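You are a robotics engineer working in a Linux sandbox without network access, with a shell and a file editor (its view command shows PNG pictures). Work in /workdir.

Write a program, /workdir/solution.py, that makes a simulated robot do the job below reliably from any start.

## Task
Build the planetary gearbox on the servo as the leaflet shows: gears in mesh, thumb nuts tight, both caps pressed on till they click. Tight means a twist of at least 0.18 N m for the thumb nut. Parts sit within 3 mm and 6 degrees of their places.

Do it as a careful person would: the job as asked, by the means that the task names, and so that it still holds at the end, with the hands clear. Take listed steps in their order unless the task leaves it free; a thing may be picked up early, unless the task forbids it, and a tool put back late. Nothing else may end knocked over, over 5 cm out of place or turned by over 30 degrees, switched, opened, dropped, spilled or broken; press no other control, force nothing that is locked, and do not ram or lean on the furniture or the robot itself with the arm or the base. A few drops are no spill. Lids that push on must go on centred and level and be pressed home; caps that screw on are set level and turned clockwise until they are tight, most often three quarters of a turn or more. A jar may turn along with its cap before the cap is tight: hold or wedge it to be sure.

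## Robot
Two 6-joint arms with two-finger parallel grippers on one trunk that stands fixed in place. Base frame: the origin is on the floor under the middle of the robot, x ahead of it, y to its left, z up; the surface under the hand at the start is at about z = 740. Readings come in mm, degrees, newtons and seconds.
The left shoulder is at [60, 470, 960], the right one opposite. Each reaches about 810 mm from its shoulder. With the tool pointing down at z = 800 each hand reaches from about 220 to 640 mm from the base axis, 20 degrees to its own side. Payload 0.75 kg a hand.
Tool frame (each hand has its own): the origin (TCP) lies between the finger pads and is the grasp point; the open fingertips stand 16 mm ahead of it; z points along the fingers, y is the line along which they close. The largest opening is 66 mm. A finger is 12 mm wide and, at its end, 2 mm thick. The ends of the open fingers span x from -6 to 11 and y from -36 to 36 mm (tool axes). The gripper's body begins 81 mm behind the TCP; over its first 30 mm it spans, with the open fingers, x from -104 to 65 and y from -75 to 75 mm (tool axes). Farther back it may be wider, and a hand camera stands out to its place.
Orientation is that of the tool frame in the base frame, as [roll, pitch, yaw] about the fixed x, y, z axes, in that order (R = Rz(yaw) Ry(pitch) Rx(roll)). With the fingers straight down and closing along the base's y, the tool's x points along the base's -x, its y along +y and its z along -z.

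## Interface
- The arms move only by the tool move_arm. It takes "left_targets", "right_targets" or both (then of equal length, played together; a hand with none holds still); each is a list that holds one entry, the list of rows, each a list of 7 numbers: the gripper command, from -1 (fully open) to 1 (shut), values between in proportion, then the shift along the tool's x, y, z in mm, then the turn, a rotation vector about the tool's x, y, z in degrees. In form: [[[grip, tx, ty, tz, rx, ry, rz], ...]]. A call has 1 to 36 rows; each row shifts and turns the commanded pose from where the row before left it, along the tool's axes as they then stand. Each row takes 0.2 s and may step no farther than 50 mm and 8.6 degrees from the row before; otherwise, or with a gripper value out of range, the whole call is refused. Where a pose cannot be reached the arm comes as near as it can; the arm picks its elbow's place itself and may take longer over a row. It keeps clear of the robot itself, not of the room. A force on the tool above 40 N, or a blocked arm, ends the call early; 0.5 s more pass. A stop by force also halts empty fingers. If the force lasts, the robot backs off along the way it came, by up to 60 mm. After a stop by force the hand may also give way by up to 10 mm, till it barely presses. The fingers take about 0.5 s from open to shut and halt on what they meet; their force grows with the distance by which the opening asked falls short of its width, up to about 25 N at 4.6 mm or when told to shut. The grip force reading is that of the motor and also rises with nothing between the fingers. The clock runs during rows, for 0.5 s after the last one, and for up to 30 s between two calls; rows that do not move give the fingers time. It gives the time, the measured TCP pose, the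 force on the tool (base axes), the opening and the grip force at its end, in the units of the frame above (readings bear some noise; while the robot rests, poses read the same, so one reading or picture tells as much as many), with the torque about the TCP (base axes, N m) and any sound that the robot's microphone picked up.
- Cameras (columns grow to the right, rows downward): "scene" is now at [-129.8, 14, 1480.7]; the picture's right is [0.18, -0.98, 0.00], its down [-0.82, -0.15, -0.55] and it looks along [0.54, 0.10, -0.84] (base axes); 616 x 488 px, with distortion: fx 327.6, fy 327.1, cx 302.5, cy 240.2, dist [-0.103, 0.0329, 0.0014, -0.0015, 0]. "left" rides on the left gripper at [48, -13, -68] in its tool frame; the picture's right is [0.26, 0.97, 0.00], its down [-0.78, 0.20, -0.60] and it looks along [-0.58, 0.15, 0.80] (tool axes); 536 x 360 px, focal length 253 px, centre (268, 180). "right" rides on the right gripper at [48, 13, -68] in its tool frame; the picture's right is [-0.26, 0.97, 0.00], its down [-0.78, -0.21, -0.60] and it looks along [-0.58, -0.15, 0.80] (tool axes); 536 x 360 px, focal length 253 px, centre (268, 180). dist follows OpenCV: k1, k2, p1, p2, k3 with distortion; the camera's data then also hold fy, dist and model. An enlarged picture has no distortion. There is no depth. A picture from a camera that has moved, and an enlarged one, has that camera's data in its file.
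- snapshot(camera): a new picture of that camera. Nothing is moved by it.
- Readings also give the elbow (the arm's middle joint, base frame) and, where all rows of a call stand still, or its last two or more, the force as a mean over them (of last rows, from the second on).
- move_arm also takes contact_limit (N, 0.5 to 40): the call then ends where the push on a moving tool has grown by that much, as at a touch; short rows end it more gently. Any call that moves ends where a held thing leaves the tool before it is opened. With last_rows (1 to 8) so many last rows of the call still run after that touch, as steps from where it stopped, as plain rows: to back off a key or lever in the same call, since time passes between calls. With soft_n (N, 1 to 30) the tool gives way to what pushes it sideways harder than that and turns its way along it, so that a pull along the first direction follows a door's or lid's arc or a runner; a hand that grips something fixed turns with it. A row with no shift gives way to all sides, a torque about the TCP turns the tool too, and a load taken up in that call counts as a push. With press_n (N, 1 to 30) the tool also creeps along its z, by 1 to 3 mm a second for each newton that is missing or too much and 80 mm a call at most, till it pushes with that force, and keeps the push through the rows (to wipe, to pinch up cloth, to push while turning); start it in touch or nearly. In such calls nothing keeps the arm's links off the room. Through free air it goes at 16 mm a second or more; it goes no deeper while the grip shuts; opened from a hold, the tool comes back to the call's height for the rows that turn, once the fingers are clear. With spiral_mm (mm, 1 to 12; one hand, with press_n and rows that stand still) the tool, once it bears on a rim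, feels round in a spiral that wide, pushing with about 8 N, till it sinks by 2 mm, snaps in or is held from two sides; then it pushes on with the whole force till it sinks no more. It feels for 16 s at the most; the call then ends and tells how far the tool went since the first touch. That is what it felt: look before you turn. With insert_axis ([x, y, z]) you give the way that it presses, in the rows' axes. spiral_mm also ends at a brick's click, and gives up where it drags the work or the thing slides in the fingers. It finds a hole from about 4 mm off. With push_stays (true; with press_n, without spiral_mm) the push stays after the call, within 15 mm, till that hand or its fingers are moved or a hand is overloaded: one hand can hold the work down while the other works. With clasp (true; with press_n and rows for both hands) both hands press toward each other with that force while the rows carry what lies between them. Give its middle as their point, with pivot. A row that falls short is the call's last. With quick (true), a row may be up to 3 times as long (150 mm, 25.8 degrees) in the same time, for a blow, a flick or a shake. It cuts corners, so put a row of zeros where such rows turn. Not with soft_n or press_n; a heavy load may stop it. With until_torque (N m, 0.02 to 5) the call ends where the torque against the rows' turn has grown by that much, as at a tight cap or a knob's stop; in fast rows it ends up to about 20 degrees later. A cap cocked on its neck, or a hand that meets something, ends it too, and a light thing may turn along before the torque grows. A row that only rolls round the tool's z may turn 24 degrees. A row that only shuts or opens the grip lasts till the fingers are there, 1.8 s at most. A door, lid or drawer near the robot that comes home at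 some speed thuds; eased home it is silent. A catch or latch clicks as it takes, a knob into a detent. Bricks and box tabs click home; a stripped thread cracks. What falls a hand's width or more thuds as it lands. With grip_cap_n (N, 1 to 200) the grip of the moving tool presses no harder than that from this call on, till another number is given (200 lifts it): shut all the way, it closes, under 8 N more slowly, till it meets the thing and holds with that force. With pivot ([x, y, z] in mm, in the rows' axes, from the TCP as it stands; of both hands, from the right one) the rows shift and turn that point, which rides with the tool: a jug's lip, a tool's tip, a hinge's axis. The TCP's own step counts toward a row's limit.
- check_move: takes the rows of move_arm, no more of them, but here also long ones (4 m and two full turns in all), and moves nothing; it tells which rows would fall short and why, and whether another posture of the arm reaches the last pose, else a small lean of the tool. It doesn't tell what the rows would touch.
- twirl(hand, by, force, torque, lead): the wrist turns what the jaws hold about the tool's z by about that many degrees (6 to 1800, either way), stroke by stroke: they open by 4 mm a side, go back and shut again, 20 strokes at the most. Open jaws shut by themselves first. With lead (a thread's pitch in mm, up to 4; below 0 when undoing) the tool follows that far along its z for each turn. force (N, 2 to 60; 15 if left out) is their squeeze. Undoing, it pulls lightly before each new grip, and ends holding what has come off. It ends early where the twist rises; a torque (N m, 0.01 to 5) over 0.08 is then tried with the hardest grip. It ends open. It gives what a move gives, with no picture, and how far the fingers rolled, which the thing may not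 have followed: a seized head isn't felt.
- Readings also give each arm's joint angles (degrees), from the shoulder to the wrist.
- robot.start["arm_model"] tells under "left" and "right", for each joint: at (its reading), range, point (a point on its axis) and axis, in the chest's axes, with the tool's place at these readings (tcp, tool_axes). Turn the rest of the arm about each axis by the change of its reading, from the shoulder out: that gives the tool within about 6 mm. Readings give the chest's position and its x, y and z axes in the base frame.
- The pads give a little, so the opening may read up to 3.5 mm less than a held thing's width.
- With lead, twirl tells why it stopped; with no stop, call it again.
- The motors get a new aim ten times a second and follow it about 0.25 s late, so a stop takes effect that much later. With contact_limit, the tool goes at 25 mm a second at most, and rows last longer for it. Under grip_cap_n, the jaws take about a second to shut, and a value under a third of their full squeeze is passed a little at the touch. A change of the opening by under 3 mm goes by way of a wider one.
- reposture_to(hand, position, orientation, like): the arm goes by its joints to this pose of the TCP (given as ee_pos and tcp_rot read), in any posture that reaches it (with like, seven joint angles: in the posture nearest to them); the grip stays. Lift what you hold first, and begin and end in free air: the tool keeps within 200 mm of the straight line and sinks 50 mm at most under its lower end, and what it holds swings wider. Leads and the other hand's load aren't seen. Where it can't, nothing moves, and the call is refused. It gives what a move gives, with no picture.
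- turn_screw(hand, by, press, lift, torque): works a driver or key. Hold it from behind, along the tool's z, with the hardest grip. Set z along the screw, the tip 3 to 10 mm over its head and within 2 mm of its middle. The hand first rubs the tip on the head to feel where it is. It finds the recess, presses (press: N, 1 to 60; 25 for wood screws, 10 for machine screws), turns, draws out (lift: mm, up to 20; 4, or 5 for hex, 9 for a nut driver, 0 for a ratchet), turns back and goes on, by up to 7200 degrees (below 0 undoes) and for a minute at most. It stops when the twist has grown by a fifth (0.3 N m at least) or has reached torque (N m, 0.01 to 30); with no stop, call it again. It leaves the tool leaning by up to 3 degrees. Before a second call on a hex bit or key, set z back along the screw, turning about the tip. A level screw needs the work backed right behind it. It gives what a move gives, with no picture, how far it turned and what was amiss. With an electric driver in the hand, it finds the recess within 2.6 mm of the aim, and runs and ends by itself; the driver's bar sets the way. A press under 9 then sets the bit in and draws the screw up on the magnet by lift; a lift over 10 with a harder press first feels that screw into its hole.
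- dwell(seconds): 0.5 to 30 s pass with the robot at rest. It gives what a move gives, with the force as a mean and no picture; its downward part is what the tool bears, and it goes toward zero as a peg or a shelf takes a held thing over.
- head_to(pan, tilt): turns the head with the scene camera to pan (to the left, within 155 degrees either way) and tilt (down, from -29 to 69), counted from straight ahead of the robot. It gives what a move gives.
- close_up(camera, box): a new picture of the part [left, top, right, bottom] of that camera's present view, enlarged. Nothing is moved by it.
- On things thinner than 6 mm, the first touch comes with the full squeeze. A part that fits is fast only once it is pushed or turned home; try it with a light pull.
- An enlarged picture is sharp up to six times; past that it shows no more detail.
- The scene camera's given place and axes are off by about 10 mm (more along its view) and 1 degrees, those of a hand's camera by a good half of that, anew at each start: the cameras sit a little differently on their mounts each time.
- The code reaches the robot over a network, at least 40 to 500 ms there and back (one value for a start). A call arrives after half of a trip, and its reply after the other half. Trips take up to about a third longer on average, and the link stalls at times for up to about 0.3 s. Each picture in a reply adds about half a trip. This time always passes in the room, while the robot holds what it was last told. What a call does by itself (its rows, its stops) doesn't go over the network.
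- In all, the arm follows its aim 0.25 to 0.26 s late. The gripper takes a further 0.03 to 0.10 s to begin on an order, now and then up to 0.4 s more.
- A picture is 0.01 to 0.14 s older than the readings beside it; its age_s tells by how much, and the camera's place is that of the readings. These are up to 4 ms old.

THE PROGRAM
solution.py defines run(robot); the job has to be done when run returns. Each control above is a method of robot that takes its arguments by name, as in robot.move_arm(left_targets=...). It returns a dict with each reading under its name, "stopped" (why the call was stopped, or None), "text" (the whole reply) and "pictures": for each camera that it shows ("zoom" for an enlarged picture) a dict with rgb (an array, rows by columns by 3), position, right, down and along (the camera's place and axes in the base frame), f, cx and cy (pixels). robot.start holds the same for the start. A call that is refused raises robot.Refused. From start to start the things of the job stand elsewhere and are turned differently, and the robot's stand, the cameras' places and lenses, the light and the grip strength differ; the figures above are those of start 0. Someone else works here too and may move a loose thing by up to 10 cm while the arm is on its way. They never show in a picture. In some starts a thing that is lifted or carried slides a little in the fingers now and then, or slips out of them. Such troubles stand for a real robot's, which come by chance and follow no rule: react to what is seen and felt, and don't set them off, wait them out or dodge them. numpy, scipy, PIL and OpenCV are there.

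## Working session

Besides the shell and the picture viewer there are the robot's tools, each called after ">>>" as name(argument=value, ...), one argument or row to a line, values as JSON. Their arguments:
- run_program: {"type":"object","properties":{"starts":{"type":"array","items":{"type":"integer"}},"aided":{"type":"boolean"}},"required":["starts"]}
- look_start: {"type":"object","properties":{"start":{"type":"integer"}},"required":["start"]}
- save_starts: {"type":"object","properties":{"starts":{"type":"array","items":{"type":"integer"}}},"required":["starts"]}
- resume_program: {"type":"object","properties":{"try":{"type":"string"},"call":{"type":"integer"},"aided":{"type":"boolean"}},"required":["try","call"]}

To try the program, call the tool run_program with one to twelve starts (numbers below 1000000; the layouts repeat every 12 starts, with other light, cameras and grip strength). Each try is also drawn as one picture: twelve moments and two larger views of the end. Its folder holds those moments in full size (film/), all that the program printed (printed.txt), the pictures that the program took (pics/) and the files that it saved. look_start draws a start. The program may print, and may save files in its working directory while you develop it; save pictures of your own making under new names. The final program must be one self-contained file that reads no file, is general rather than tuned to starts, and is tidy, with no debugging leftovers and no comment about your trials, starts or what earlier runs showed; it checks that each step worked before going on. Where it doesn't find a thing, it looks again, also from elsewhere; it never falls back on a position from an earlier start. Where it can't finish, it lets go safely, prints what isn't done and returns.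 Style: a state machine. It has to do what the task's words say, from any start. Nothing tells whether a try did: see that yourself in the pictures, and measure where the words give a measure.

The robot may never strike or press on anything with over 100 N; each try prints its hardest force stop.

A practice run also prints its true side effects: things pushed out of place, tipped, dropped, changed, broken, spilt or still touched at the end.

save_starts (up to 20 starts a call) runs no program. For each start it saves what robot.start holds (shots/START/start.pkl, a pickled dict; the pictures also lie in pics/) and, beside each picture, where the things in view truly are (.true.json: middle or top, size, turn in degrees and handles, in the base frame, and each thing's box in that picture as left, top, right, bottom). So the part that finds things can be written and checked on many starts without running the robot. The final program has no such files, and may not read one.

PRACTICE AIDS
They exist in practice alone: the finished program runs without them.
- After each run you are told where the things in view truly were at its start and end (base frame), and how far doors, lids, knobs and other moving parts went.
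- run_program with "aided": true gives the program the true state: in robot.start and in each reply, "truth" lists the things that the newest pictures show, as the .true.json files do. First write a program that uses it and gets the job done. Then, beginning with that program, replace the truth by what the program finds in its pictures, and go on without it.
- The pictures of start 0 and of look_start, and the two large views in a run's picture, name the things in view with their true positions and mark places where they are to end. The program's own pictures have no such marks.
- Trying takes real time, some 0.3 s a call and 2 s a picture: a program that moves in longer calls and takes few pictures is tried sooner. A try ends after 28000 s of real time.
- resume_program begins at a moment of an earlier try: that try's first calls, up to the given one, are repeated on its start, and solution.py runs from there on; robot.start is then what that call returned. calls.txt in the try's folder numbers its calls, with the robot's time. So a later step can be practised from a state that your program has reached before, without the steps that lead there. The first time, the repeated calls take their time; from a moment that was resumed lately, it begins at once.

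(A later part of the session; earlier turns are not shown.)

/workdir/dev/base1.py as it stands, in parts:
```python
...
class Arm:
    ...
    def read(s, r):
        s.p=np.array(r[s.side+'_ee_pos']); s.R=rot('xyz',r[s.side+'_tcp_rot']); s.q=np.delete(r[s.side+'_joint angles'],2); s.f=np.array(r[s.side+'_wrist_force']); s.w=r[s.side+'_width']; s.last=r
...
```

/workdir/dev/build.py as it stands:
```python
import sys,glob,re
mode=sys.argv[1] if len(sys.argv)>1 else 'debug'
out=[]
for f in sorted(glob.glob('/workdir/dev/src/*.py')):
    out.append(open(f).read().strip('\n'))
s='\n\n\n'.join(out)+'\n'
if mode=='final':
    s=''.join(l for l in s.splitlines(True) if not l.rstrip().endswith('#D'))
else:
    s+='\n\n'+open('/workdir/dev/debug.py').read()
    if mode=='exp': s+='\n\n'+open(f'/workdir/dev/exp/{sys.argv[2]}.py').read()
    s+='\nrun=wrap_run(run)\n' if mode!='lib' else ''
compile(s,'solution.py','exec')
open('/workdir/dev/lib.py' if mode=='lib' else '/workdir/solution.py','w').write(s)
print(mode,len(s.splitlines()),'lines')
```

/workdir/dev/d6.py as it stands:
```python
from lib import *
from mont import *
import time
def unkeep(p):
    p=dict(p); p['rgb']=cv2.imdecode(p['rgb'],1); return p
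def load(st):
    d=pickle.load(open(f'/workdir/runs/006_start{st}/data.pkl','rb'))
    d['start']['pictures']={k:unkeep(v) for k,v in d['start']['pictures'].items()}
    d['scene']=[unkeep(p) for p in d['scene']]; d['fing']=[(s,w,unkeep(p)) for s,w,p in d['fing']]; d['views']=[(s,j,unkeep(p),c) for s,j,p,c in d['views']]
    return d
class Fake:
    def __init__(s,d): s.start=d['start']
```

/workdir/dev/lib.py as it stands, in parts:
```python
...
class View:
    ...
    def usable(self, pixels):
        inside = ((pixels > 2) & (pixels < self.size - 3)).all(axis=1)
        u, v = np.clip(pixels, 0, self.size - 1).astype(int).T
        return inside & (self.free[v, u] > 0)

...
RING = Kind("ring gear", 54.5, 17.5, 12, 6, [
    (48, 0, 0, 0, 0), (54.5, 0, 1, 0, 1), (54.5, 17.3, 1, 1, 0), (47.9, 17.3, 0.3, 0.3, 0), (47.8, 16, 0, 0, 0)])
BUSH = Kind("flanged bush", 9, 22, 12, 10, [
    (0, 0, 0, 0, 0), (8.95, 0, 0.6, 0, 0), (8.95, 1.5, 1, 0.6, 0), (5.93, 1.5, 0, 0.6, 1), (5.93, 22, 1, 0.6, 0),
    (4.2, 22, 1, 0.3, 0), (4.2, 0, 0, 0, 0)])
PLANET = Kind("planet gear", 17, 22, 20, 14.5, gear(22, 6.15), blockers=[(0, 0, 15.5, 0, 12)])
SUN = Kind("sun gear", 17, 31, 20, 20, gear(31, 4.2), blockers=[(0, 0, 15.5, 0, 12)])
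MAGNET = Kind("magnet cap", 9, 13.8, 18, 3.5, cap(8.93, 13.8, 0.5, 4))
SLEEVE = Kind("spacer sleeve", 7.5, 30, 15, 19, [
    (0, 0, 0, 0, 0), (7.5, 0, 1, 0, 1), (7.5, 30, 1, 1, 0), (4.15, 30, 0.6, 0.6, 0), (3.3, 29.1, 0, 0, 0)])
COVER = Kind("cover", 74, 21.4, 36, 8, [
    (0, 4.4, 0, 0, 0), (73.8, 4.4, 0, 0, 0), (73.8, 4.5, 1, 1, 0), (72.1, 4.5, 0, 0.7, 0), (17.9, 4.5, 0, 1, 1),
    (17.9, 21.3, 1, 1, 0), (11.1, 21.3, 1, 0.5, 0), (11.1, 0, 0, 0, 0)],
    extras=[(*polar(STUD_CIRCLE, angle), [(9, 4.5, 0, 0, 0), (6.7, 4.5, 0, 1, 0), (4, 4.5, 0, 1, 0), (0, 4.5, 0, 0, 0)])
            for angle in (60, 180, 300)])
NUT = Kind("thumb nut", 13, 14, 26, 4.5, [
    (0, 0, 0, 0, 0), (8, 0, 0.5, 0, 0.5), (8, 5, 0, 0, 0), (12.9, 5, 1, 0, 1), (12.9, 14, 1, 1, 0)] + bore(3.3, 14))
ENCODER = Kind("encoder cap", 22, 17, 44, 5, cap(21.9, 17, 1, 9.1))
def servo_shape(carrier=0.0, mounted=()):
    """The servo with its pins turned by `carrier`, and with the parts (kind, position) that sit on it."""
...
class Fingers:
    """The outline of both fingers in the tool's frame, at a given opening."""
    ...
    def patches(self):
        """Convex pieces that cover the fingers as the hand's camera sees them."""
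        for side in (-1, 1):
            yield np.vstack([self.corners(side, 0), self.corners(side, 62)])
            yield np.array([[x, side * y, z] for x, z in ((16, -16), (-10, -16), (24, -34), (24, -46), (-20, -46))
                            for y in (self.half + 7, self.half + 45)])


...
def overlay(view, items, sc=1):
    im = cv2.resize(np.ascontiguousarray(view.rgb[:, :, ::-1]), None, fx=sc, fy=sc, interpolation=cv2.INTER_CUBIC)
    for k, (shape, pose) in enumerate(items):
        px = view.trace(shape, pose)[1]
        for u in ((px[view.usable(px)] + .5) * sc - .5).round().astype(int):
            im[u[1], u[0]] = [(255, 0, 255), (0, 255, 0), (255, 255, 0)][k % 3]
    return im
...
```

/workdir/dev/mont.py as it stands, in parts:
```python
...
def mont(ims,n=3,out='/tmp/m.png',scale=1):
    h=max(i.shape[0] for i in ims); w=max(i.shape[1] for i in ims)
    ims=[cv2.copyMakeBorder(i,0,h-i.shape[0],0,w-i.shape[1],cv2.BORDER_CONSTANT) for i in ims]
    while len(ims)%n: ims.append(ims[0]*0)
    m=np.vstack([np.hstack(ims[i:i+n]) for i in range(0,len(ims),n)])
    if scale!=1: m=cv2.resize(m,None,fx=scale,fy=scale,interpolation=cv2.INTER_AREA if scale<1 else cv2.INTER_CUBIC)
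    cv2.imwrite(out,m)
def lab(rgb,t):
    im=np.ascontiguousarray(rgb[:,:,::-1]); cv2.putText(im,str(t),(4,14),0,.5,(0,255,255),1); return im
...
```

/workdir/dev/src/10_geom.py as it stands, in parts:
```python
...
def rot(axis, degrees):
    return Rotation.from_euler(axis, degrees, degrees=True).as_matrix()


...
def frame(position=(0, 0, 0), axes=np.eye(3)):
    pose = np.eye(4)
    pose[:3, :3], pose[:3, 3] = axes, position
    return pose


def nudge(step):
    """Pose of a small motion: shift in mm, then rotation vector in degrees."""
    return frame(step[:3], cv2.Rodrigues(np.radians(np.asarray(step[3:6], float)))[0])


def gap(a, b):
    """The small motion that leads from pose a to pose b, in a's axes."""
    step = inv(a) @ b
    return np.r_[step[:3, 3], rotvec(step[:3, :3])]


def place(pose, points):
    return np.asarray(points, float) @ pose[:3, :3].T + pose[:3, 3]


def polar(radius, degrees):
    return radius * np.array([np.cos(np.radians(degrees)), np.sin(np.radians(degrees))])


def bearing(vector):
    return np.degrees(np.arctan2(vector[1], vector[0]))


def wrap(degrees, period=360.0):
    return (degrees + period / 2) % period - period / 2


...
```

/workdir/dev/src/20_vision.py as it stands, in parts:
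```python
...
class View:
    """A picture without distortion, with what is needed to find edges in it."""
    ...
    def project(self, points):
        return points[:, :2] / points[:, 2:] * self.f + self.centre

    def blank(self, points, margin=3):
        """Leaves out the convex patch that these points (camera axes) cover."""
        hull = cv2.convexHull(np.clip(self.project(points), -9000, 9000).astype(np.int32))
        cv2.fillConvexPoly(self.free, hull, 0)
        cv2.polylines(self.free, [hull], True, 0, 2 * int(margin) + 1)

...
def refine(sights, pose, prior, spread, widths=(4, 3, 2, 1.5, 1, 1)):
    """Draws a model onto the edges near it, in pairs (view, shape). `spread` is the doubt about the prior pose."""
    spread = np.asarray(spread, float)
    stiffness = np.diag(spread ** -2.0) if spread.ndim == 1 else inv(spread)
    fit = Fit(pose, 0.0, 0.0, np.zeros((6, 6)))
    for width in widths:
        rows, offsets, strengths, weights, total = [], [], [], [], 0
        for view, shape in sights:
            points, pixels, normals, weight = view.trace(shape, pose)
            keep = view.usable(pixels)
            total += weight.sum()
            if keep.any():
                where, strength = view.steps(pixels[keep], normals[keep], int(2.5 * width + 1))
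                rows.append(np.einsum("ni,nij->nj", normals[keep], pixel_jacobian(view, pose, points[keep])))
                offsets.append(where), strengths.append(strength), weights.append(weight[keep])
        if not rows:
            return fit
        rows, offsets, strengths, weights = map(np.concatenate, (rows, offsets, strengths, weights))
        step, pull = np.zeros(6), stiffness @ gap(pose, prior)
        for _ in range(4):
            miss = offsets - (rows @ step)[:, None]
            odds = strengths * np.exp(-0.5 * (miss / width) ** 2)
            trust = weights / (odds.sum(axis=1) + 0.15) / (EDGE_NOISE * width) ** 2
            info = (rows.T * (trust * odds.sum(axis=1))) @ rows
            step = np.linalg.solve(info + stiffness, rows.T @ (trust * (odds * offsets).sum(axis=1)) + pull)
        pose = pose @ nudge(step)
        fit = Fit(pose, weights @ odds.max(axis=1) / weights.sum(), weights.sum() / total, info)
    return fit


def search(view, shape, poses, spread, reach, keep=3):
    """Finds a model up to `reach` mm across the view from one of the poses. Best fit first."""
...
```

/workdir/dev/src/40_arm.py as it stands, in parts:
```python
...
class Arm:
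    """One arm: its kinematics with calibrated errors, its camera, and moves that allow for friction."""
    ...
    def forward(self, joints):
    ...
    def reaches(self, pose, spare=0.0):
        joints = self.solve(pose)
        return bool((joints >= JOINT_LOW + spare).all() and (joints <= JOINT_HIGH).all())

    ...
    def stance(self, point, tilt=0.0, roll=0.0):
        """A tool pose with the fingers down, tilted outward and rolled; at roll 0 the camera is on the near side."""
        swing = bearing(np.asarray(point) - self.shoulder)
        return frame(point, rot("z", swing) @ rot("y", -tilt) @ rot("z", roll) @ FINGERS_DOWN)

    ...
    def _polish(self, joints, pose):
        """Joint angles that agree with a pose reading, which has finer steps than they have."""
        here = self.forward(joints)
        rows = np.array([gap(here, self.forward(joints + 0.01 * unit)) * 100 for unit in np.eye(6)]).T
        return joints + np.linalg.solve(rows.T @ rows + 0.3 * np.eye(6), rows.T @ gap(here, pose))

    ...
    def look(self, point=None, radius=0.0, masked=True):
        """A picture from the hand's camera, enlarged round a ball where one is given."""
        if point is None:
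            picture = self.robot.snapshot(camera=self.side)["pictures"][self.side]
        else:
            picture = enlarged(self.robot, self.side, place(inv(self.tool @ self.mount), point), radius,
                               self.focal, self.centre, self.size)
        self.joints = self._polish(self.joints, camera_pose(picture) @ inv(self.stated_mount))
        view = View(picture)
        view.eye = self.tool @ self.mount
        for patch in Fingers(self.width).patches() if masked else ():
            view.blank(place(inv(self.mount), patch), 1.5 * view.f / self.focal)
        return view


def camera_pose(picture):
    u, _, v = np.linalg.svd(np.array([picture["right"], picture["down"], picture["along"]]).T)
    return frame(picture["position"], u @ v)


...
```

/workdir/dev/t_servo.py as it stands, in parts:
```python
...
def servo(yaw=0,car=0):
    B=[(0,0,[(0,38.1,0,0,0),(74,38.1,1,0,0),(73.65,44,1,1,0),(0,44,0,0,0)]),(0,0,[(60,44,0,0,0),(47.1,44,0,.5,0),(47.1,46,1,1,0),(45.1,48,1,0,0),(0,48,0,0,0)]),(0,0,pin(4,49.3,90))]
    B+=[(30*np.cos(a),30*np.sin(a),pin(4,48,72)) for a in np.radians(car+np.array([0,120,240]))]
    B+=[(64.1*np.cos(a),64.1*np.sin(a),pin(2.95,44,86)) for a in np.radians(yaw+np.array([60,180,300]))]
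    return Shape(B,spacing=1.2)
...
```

```bash
cd /workdir/dev; python3 - <<'E'
s=open('src/10_geom.py').read()
s=s.replace('''def place(pose, points):''','''def carry_over(pose):
    """The matrix that restates a small motion of a frame in the axes in which `pose` gives that frame."""
    axes = pose[:3, :3]
    return np.block([[axes, np.radians(np.cross(pose[:3, 3], axes.T).T)], [np.zeros((3, 3)), axes]])


def doubt(deviations, pose=np.eye(4)):
    """Covariance of a small motion, from its standard deviations in the frame that `pose` gives."""
    root = carry_over(pose) * np.asarray(deviations, float)
    return root @ root.T


def place(pose, points):''')
open('src/10_geom.py','w').write(s)
s=open('src/20_vision.py').read()
s=s.replace('''    spread = np.asarray(spread, float)
    stiffness = np.diag(spread ** -2.0) if spread.ndim == 1 else inv(spread)
''','''    stiffness = inv(spread)
''').replace("`spread` is the doubt about the prior pose","`spread` is the prior pose's covariance")
open('src/20_vision.py','w').write(s)
s=open('src/40_arm.py').read()
s=s.replace("        self.joints = self._polish(self.joints, camera_pose(picture) @ inv(self.stated_mount))\n","")
open('src/40_arm.py','w').write(s)
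E
cat > src/50_calib.py <<'E'
# ---------------------------------------------------------------- calibration

MOUNT_DOUBT = [4, 4, 8, 0.5, 0.5, 0.5]
SCENE_DOUBT = [8, 8, 16, 1, 1, 1]
OFFSET_DOUBT = np.array([1, 1.5, 1.5, 3, 2.5, 2.5])


def scaled(pose, factor):
    """A pose in a camera's axes, moved along its line of sight."""
    return frame(pose[:3, 3] * factor, pose[:3, :3])


def fit_fingers(sights, mount):
    """The tool's pose in the camera's axes, from pictures of the open and the half shut fingers."""
    prior, spread = inv(mount), doubt(MOUNT_DOUBT, mount)
    view, shape = sights[0]
    leads = search(view, shape, [scaled(prior, factor) for factor in np.arange(0.76, 1.27, 0.03)], spread, 14, keep=8)
    fits = [refine(sights, lead.pose, prior, spread, (8, 6, 4, 3, 2, 1.5, 1, 1)) for lead in leads]
    return max(fits, key=lambda fit: fit.score)


def fit_servo(view, poses, shape, spread, reach):
    """The best fit of the servo near poses that are given in the base frame."""
    fits = search(view, shape, [inv(view.eye) @ pose for pose in poses], spread, reach)
    fits = [refine([(view, shape)], fit.pose, fit.pose, spread, (5, 3, 2, 1.5, 1, 1)) for fit in fits[:2]]
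    return max(fits, key=lambda fit: fit.score * fit.share)


def viewpoints(arm, target, count):
    """Tool poses from which the hand's camera sees a point, with joint angles as unlike as can be."""
    toward, found = bearing(target - arm.shoulder), []
    for swing, reach, height, tilt, roll in itertools.product(
            range(-24, 25, 8), range(340, 620, 40), (100, 160), (0, 15, 30), range(-120, 121, 30)):
        point = np.r_[arm.shoulder[:2] + polar(reach, toward + swing), target[2] + height]
        if 260 < point[0] < target[0] + 20:
            pose = arm.stance(point, tilt, roll)
            x, y, z = place(inv(pose @ arm.mount), target)
            if 150 < z < 380 and abs(x) < 0.3 * z and -0.4 < y / z < -0.1 and arm.reaches(pose, 12):
                found.append(pose)
    joints = np.array([arm.solve(pose) * [3, 2, 1.5, 1, 1.5, 0.8] for pose in found])
    chosen = [int(np.argmin([norm(pose[:3, 3] - target) for pose in found]))]
    while len(chosen) < count:
        chosen.append(int(norm(joints[:, None] - joints[chosen], axis=2).min(axis=1).argmax()))
    return [found[k] for k in sorted(chosen, key=lambda k: joints[k, 5])]


class Calibration:
    """Joint offsets, camera mounts and the servo's pose that agree best with all sightings of servo and fingers."""

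    def __init__(self, arms, head, servo, fit):
        self.arms, self.head, self.start = arms, head, servo
        self.values = np.zeros(36)
        self.doubts = np.r_[100, 100, 100, 0.1, 0.1, 30, SCENE_DOUBT, np.tile(np.r_[OFFSET_DOUBT, MOUNT_DOUBT], 2)]
        self.terms = []
        self._add(fit, doubt([0.5, 0.5, 0.5, 0.1, 0.1, 0.1]), lambda: inv(self.head.pose) @ self.servo)
        self._adopt(self.values)

    def _add(self, fit, slack, expected):
        root = np.linalg.cholesky(inv(inv(fit.info + 1e-4 * np.eye(6)) + slack)).T
        self.terms.append(lambda: root @ gap(fit.pose, expected()))

    def add_fingers(self, arm, fit):
        self._add(fit, doubt([0.1, 0.1, 0.1, 0.1, 0.1, 0.1]), lambda: inv(arm.mount))

    def add_servo(self, arm, joints, fit):
        slack = doubt([0.6, 0.6, 0.6, 0.2, 0.2, 0.2], inv(arm.mount @ fit.pose))
        self._add(fit, slack, lambda: inv(arm.forward(joints + arm.offsets) @ arm.mount) @ self.servo)

    def _adopt(self, values):
        self.servo = self.start @ nudge(values[:6])
        self.head.pose = self.head.stated @ nudge(values[6:12])
        for arm, own in zip(self.arms, values[12:].reshape(2, 12)):
            arm.offsets, arm.mount = own[:6], arm.stated_mount @ nudge(own[6:])

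    def _misses(self, values):
        self._adopt(values)
        misses = [term() for term in self.terms]
        return np.concatenate([miss / (1 + miss @ miss / 25) ** 0.35 for miss in misses] + [values / self.doubts])

    def solve(self):
        """Adopts the best values and tells how far each sighting lies off, in standard deviations."""
        self.values = least_squares(self._misses, self.values, x_scale=np.minimum(self.doubts, 5), max_nfev=25, xtol=1e-4).x
        self._adopt(self.values)
        return np.array([norm(term()) for term in self.terms])
E
python3 build.py lib; cat > t_cal.py <<'E'
from d6 import *
class H: pass
ims=[]; OUT={}
for st in range(12):
    d=load(st); arms=[Arm(Fake(d),s) for s in ('left','right')]; A={a.side:a for a in arms}; t0=time.time()
    head=H(); head.stated=head.pose=camera_pose(d['scene'][0]); S=servo_shape()
    v=View(d['scene'][1]); v.eye=head.pose
    seeds=[frame((x,y,749),rot('z',a)) for x in (400,520,640) for y in (-120,0,120,240,360) for a in range(0,120,20)]
    f=fit_servo(v,seeds,S,doubt([40,40,8,1,1,15]),80); P=v.eye@f.pose; s1=f.score
    k=1+np.argmin([norm(View(p).project(place(inv(head.pose),P[None,:3,3]+[0,0,45]))[0]-[308,244]) for p in d['scene'][2:]])+1
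    v=View(d['scene'][k]); v.eye=head.pose
    f=fit_servo(v,[P@nudge([0,0,0,0,0,a]) for a in range(-60,60,6)],S,doubt([40,40,20,2,2,10]),15); P=v.eye@f.pose
    T=[t for t in d['start']['truth'] if 'servo' in t['name']][0]; t1=time.time()
    cal=Calibration(arms,head,frame(P[:3,3],rot('z',bearing(P[:3,0]))),f); fs=[]
    for a in arms:
        sights=[(View(p),Fingers(w)) for s,w,p in d['fing'] if s==a.side][::-1]
        g=fit_fingers(sights,a.mount); cal.add_fingers(a,g); fs.append(g.score); ims.append(overlay(sights[1][0],[(sights[1][1],g.pose)]))
    cal.solve(); sc=[]; t2=time.time()
    for s,j,p,c in d['views']:
        a=A[s]; v=View(p); v.eye=a.forward(j+a.offsets)@a.mount
        for patch in Fingers(66).patches(): v.blank(place(inv(a.mount),patch),2)
        poses=[v.eye@scaled(inv(v.eye)@cal.servo@nudge([0,0,0,0,0,yw]),k) for k in (.95,1,1.05) for yw in (-4,0,4)]
        g=fit_servo(v,poses,S,doubt([30,30,30,5,5,5]),45); sc.append(g.score); cal.add_servo(a,j,g)
    r=cal.solve()
    print(st,'scene %.2f %.2f'%(s1,f.score),'fing',np.array(fs),'views min %.2f'%min(sc),'err',cal.servo[:3,3]-T['centre']+[0,0,45],'yaw %.1f'%wrap(bearing(cal.servo[:3,0])-T['yaw']-90,120),'t %.1f %.1f %.1f'%(t1-t0,t2-t1,time.time()-t2))
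    print('   ',r.round(1)); print('    L',cal.values[12:24],'R',cal.values[24:30],'H',cal.values[6:12])
    OUT[st]=dict(head=head.pose,servo=cal.servo,values=cal.values)
pickle.dump(OUT,open('cal6.pkl','wb')); mont(ims,6,scale=.55)
E
python3 t_cal.py
```

```text
lib 780 lines
0 scene 0.78 0.86 fing [0.93 0.91] views min 0.77 err [-0.85  6.16 -3.56] yaw 0.5 t 0.8 0.5 4.0
    [0.4 0.5 0.9 0.9 1.3 0.8 1.6 0.8 1.  0.9 0.8 0.8 0.9 1.  0.7 0.4 1.4 1.  1.4]
    L [ 1.21  0.69 -0.36 -4.84  1.11  1.   -0.16 -1.28 -1.28  0.37  0.23 -0.01] R [ 1.05  0.66 -0.48 -0.95 -1.64 -0.01] H [ 1.79  6.38 -7.96 -0.28 -0.51 -0.34]
1 scene 0.77 0.84 fing [0.86 0.93] views min 0.73 err [ 3.58 -5.61 -2.91] yaw -1.0 t 0.9 0.5 4.1
    [0.7 0.5 0.4 0.7 0.7 1.  0.7 1.  0.9 0.7 0.8 0.6 1.  1.  1.  0.9 0.6 0.7 0.8]
    L [-0.28 -0.01  0.31  2.39 -2.45 -0.1  -0.83 -1.27 13.91 -0.22  0.52 -0.39] R [-1.71 -0.52  0.79  3.16 -0.17 -0.34] H [ 0.46 -7.2  -3.02 -0.57  1.16  0.53]
2 scene 0.76 0.85 fing [0.94 0.88] views min 0.76 err [-2.66 -7.3  -2.8 ] yaw -0.7 t 0.9 0.5 4.1
    [0.3 0.5 0.5 0.4 0.5 0.8 1.  0.8 0.3 0.6 0.5 0.6 0.7 1.3 1.4 0.5 0.9 0.8 1.5]
    L [ 0.    0.14 -0.15  2.28 -0.22  1.18 -0.69 -6.9   4.47 -0.1   0.18  0.02] R [-0.25 -0.11  0.44 -1.13  2.26  1.74] H [-3.44 -5.09 -2.29  0.43  0.16  0.91]
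3 scene 0.76 0.83 fing [0.9  0.88] views min 0.81 err [ 2.3  -1.62 -3.08] yaw -0.1 t 0.8 0.5 4.1
    [1.  0.4 0.6 0.7 0.6 0.9 0.8 0.7 1.1 1.  1.  1.  0.9 0.7 0.6 0.7 0.9 0.4 0.4]
    L [-1.32  0.07  0.37  3.8  -1.06 -1.18 -2.59  3.55  3.17 -0.1  -0.04 -0.39] R [ 1.27  0.55 -0.06 -3.57 -1.19 -2.72] H [10.2  -9.25 15.03 -0.73 -0.42 -0.18]
4 scene 0.76 0.85 fing [0.91 0.95] views min 0.77 err [ 7.17 -2.27 -1.71] yaw -0.3 t 0.9 0.5 4.0
    [0.6 0.6 0.6 0.8 0.4 0.8 1.3 0.7 0.7 1.  0.9 0.5 1.2 0.9 0.8 0.6 0.6 0.5 0.6]
    L [  0.5    0.14  -0.26  -0.27  -2.43  -0.1   -0.06  -1.58 -15.58   0.28  -0.3   -0.15] R [-0.56  0.12 -0.24  0.8  -0.51  1.75] H [ -1.39  -9.   -20.     0.59   0.59   0.56]
5 scene 0.74 0.83 fing [0.92 0.94] views min 0.80 err [-0.73  2.34 -2.19] yaw 0.3 t 0.8 0.5 4.1
    [0.4 0.6 0.4 0.5 0.4 0.8 1.2 0.7 1.5 1.2 1.1 0.8 0.6 0.8 0.9 1.  0.9 0.4 1.5]
    L [ 0.59  0.35 -0.34 -1.99  0.73  0.36 -2.01 -2.47  3.69  0.21 -0.14 -0.2 ] R [ 1.99  0.77 -0.85 -4.21 -0.86 -1.66] H [-1.79  4.43  8.97 -0.59  0.7  -1.1 ]
6 scene 0.78 0.86 fing [0.94 0.78] views min 0.80 err [-6.86  2.08 -3.39] yaw 0.1 t 0.8 0.5 4.2
    [0.9 0.2 0.7 1.5 0.7 0.4 1.8 0.9 0.7 0.7 1.1 0.9 0.8 0.3 0.5 0.6 0.4 0.5 0.9]
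    L [ 0.45  0.37  0.02 -1.89  1.91  1.34 -1.22 -0.74 -0.72 -0.07  0.33  0.09] R [-0.27  0.39 -0.12  1.56  1.36  1.73] H [ -1.5   16.88 -11.4   -0.88  -0.05   0.48]
7 scene 0.64 0.71 fing [0.93 0.9 ] views min 0.70 err [ 5.54  1.5  -1.84] yaw 0.3 t 1.0 0.5 4.6
    [0.3 0.5 0.5 0.5 1.8 0.7 0.7 0.7 1.6 1.2 0.9 0.9 0.5 1.  0.9 0.5 0.5 0.5 0.6]
    L [-0.41  0.19 -0.26  0.65 -0.98  3.34 -2.74 -1.66 -6.95  0.14  0.36 -0.13] R [ 0.92  0.3  -0.42 -1.68 -2.64 -2.11] H [ -1.49   3.43 -11.32  -0.54   0.62  -0.12]
8 scene 0.77 0.85 fing [0.9  0.94] views min 0.75 err [-0.05  0.06 -4.16] yaw -0.3 t 0.9 0.5 4.6
    [0.3 0.5 0.2 1.3 1.2 0.9 1.8 0.8 0.8 0.6 0.9 0.6 0.7 0.8 1.  0.7 1.5 0.9 1.2]
    L [ 1.84  0.54 -0.15 -4.48 -0.75  1.25 -6.04 -9.08 -2.39  0.87 -0.26 -0.04] R [-0.1   0.5  -0.31  0.23  0.39 -2.27] H [  2.58  -1.95 -17.39  -0.04  -0.21  -0.33]
9 scene 0.75 0.84 fing [0.92 0.86] views min 0.79 err [ 1.44  1.81 -2.32] yaw 0.1 t 0.9 0.5 4.2
    [0.3 0.8 0.9 0.5 0.8 0.7 1.5 0.8 0.7 1.  0.6 0.4 0.5 1.  0.8 0.7 0.3 0.7 1.1]
    L [ 0.04  0.02  0.16 -0.42 -0.57 -1.27  0.32  1.73 -2.94  0.29 -0.32  0.38] R [-0.5   0.12 -0.26  1.9  -0.45  1.46] H [ 1.22  0.89 -4.78  0.84  0.64 -0.2 ]
10 scene 0.76 0.85 fing [0.93 0.9 ] views min 0.77 err [ 0.31  1.   -2.51] yaw 0.2 t 0.9 0.5 4.1
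    [0.1 0.4 0.4 0.4 0.8 1.1 1.2 0.7 0.4 1.  0.8 0.6 1.  0.5 0.9 0.6 0.7 0.6 1. ]
    L [-0.95  0.04  0.15  2.11  0.23  2.55  0.22 -4.63  6.56  0.08  0.21  0.26] R [-0.59 -0.14  0.02  2.4  -0.39  0.64] H [-0.35 -0.77  4.03 -0.02 -0.35 -0.08]
11 scene 0.75 0.85 fing [0.93 0.91] views min 0.80 err [-2.01 -0.63 -2.79] yaw -0.2 t 0.8 0.5 4.3
    [0.5 0.4 1.  0.6 1.  0.7 1.2 0.6 0.5 0.8 1.2 0.8 0.5 0.8 0.8 0.7 0.7 0.6 1.2]
    L [ 0.62  0.22 -0.03 -1.25  0.16  2.71 -2.75  2.32 -6.94  0.19  0.02 -0.04] R [ 0.28  0.43 -0.48 -0.87  1.    1.33] H [ 5.98  8.12  6.14 -0.45  0.21 -0.31]
```

View /tmp/m.png

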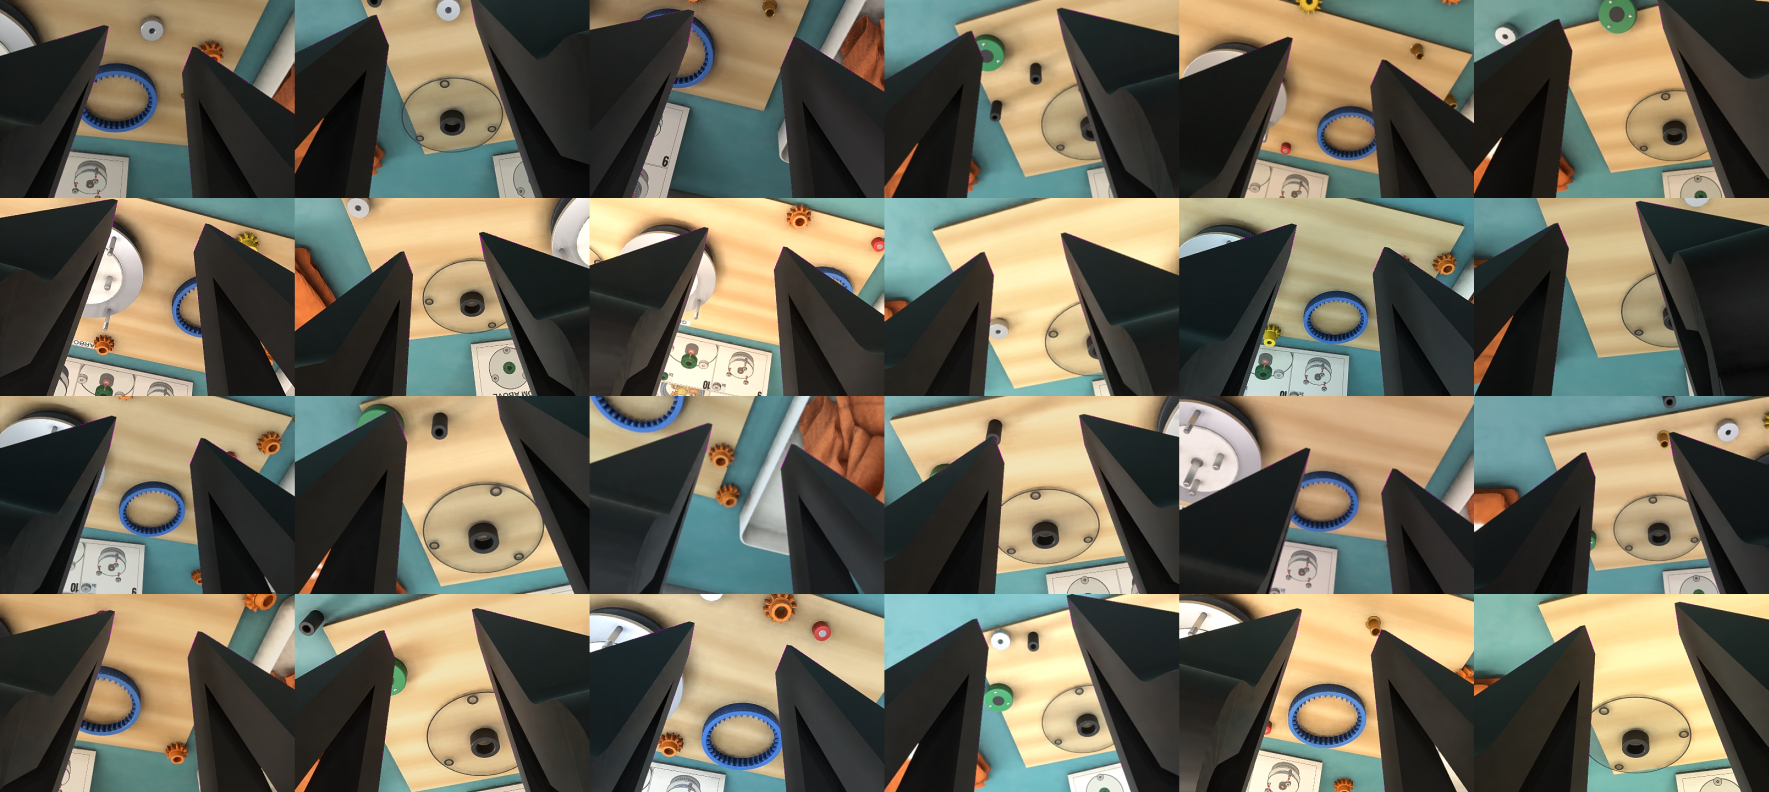

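```bash
cd /workdir/dev; python3 - <<'E'
from d6 import *
mont([lab(load(st)['scene'][1]['rgb'][20:420],st) for st in range(12)],4,scale=.8)
E
```

```text
(no output)
```

View /tmp/m.png

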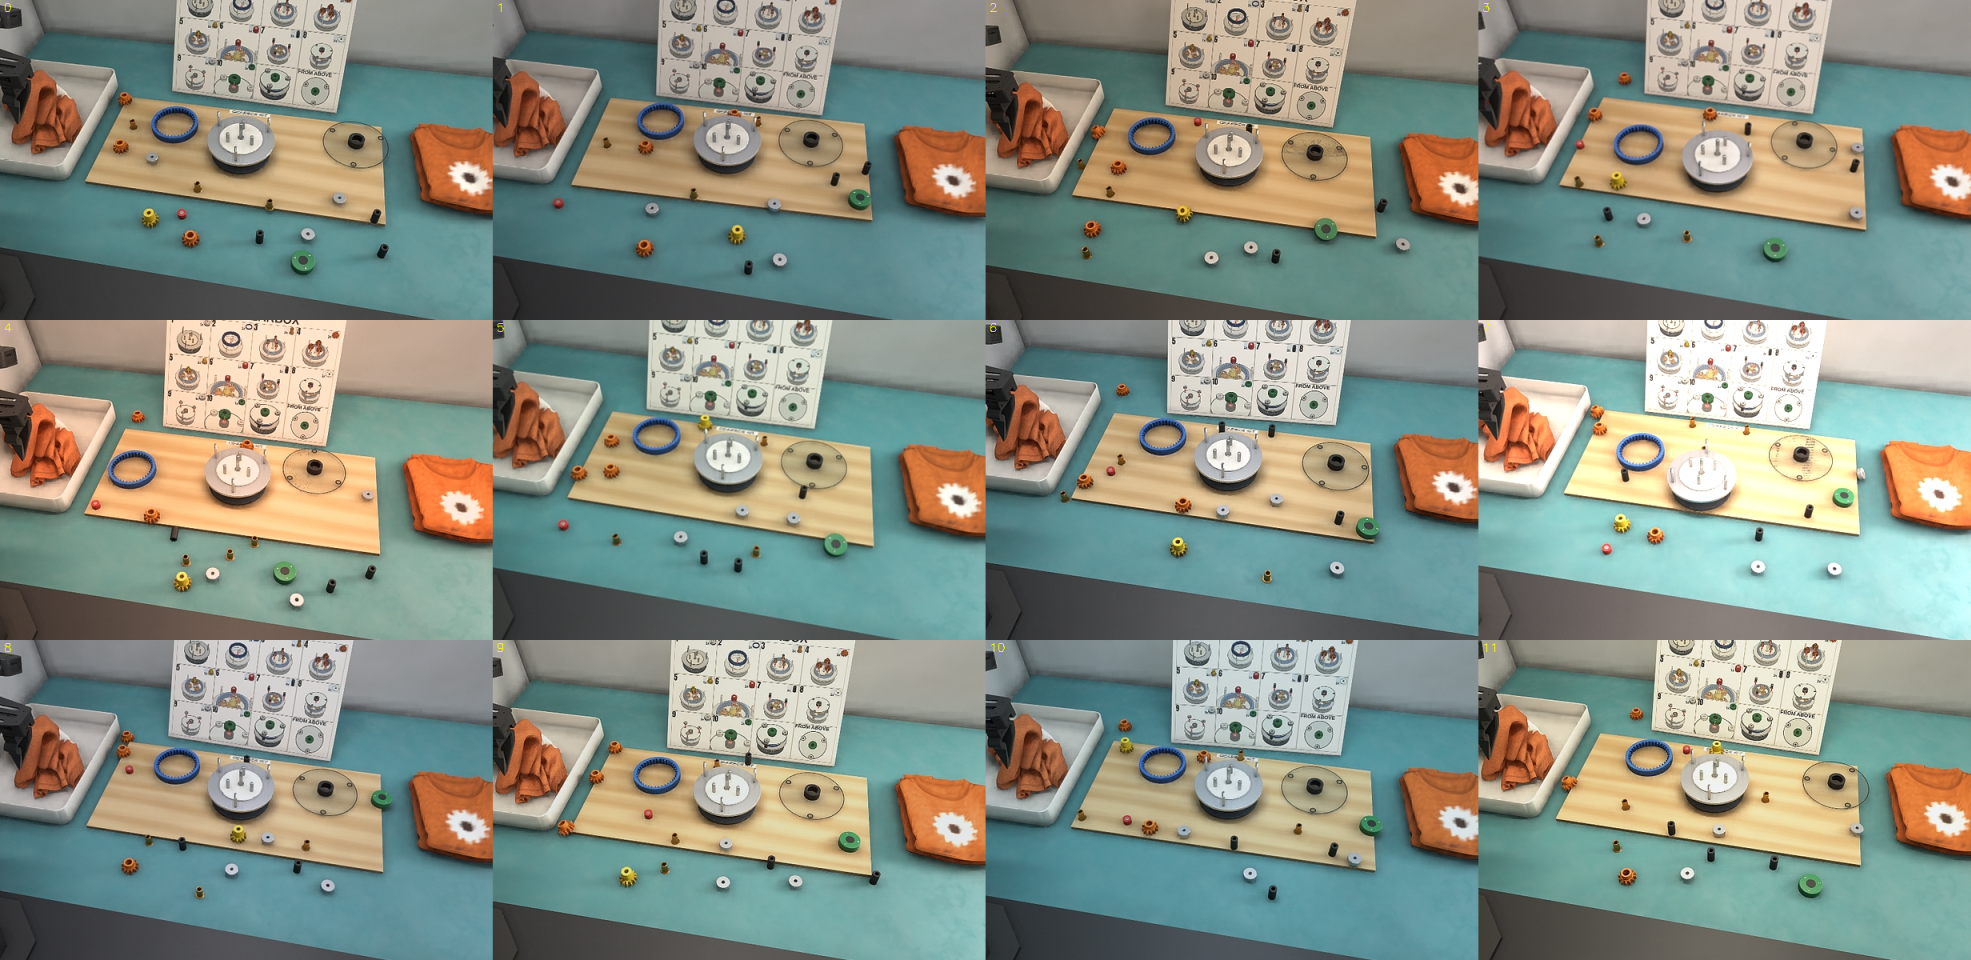

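```bash
cd /workdir/dev; cat > t_col.py <<'E'
from d6 import *
C=pickle.load(open('cal6.pkl','rb')); K={k.name.split()[-1] if 'gear' not in k.name else k.name.split()[0]:k for k in (RING,BUSH,PLANET,SUN,MAGNET,SLEEVE,COVER,NUT)}
def kind(n):
    for k in (RING,BUSH,PLANET,SUN,MAGNET,SLEEVE,NUT,ENCODER):
        if k.name==n: return k
    return COVER if 'cover' in n else None
def truth(d,st):
    S=[t for t in d['start']['truth'] if 'servo' in t['name']][0]; P=C[st]['servo']
    dy=wrap(bearing(P[:3,0])-S['yaw']-90,120); M=frame(P[:3,3],rot('z',dy))@inv(frame(np.array(S['centre'])-[0,0,45]))
    out=[]
    for t in d['start']['truth']+d['truth']:
        k=kind(t['name']); p=place(M,t['centre'])
        if k and not any(norm(p-q)<3 for _,q,_ in out): out.append((k,p,t))
    return out
if __name__=='__main__':
  stats={}
  for st in range(12):
    d=load(st); H=C[st]['head']; P=C[st]['servo']; V=[View(p) for p in d['scene'][1:]]
    def samp(v,pts):
        px=v.project(place(inv(H),pts)); px=px[v.usable(px)].round().astype(int); return v.rgb[px[:,1],px[:,0]].astype(float)
    ring=lambda r,z:np.array([[*polar(r,a),z] for a in range(0,360,6)])
    white=np.median(samp(V[0],place(P,ring(60,44))),0); car=np.median(samp(V[0],place(P,ring(40,48))),0)
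    def hsv(c): return cv2.cvtColor((c/white).astype('f4')[None],cv2.COLOR_RGB2HSV)[0]
    wood=np.median(samp(V[0],place(P,ring(130,0))),0); teal=np.median(samp(V[0],np.array([[300,y,738] for y in range(-200,400,10)])),0)
    print(st,white,car,'wood',hsv(wood[None])[0],'teal',hsv(teal[None])[0])
    for k,p,t in truth(d,st):
        v=min(V[1:],key=lambda v:norm(v.project(place(inv(H),p[None]))[0]-[308,244]))
        if k is RING: c=samp(v,p+ring(51,8))
        else:
            r={BUSH:4,PLANET:9,SUN:8,MAGNET:6,SLEEVE:5,NUT:9,COVER:14}[k]; c=samp(v,p+np.vstack([ring(r,k.height*.1),ring(r/2,0)]))
        h=hsv(c); h[:,0]=wrap(h[:,0]-140)+140; stats.setdefault(k.name,[]).append(np.percentile(h,[25,50,75],axis=0))
  for k,s in stats.items():
    s=np.array(s); print(k,'| H q25 lo/med/q75 hi',np.percentile(s[:,0,0],10).round(),np.percentile(s[:,1,0],[5,50,95]).round(),np.percentile(s[:,2,0],90).round(),'S',np.percentile(s[:,0,1],10).round(2),np.percentile(s[:,1,1],[5,50,95]),np.percentile(s[:,2,1],90).round(2),'V',np.percentile(s[:,0,2],10).round(2),np.percentile(s[:,1,2],[5,50,95]),np.percentile(s[:,2,2],90).round(2))
E
python3 t_col.py
```

```text
0 [156. 156. 155.] [229. 224. 211.] wood [35.68  0.39  1.28] teal [181.12   0.34   0.87]
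1 [143. 142. 143.] [211.5 205.  197.5] wood [37.22  0.38  1.24] teal [182.76   0.35   0.92]
2 [160.5 149.  137.5] [235.  216.  191.5] wood [35.71  0.38  1.25] teal [183.06   0.36   0.91]
3 [174. 167. 166.] [243.5 235.  226. ] wood [32.99  0.36  1.2 ] teal [181.61   0.35   0.9 ]
4 [219. 186. 165.] [255. 234. 216.] wood [41.85  0.29  1.16] teal [182.84   0.33   0.88]
5 [167. 175. 173.] [241.  243.5 232. ] wood [34.51  0.38  1.23] teal [182.48   0.35   0.9 ]
6 [176. 178. 181.] [250. 248. 243.] wood [34.78  0.37  1.22] teal [181.53   0.35   0.87]
7 [254.  253.  246.5] [255. 255. 255.] wood [47.32  0.17  1.  ] teal [182.23   0.27   0.89]
8 [162.5 164.5 172. ] [225. 227. 229.] wood [34.71  0.36  1.2 ] teal [182.58   0.35   0.9 ]
9 [184. 181. 174.] [227. 231. 227.] wood [39.48  0.34  1.15] teal [183.27   0.34   0.95]
10 [154.  169.  177.5] [214. 225. 228.] wood [34.82  0.37  1.21] teal [182.11   0.35   0.9 ]
11 [202.5 197.  182. ] [240.  242.  240.5] wood [40.66  0.32  1.15] teal [183.33   0.33   0.88]
ring gear | H q25 lo/med/q75 hi 215.0 [216. 216. 217.] 218.0 S 0.62 [0.6  0.64 0.65] 0.66 V 1.06 [1.05 1.07 1.08] 1.09
flanged bush | H q25 lo/med/q75 hi 31.0 [30. 38. 72.] 74.0 S 0.49 [0.49 0.67 0.84] 0.84 V 0.38 [0.39 0.59 0.88] 0.88
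planet gear | H q25 lo/med/q75 hi 22.0 [24. 24. 26.] 27.0 S 0.69 [0.79 0.84 0.86] 0.92 V 0.55 [0.73 0.93 1.05] 1.2
sun gear | H q25 lo/med/q75 hi 45.0 [46. 49. 54.] 58.0 S 0.59 [0.73 0.79 0.84] 0.85 V 0.6 [0.79 0.96 1.23] 1.43
spacer sleeve | H q25 lo/med/q75 hi 25.0 [ 26. 174. 187.] 191.0 S 0.06 [0.1  0.25 0.33] 0.35 V 0.16 [0.17 0.18 0.24] 0.27
cover | H q25 lo/med/q75 hi 15.0 [24. 33. 41.] 61.0 S 0.02 [0.13 0.16 0.22] 0.37 V 0.1 [0.23 0.27 0.31] 0.37
magnet cap | H q25 lo/med/q75 hi 1.0 [2. 3. 3.] 6.0 S 0.31 [0.6  0.67 0.72] 0.76 V 0.79 [0.99 1.09 1.18] 1.21
thumb nut | H q25 lo/med/q75 hi 172.0 [183. 212. 235.] 238.0 S 0.01 [0.01 0.02 0.08] 0.05 V 0.81 [0.97 1.11 1.26] 1.24
```

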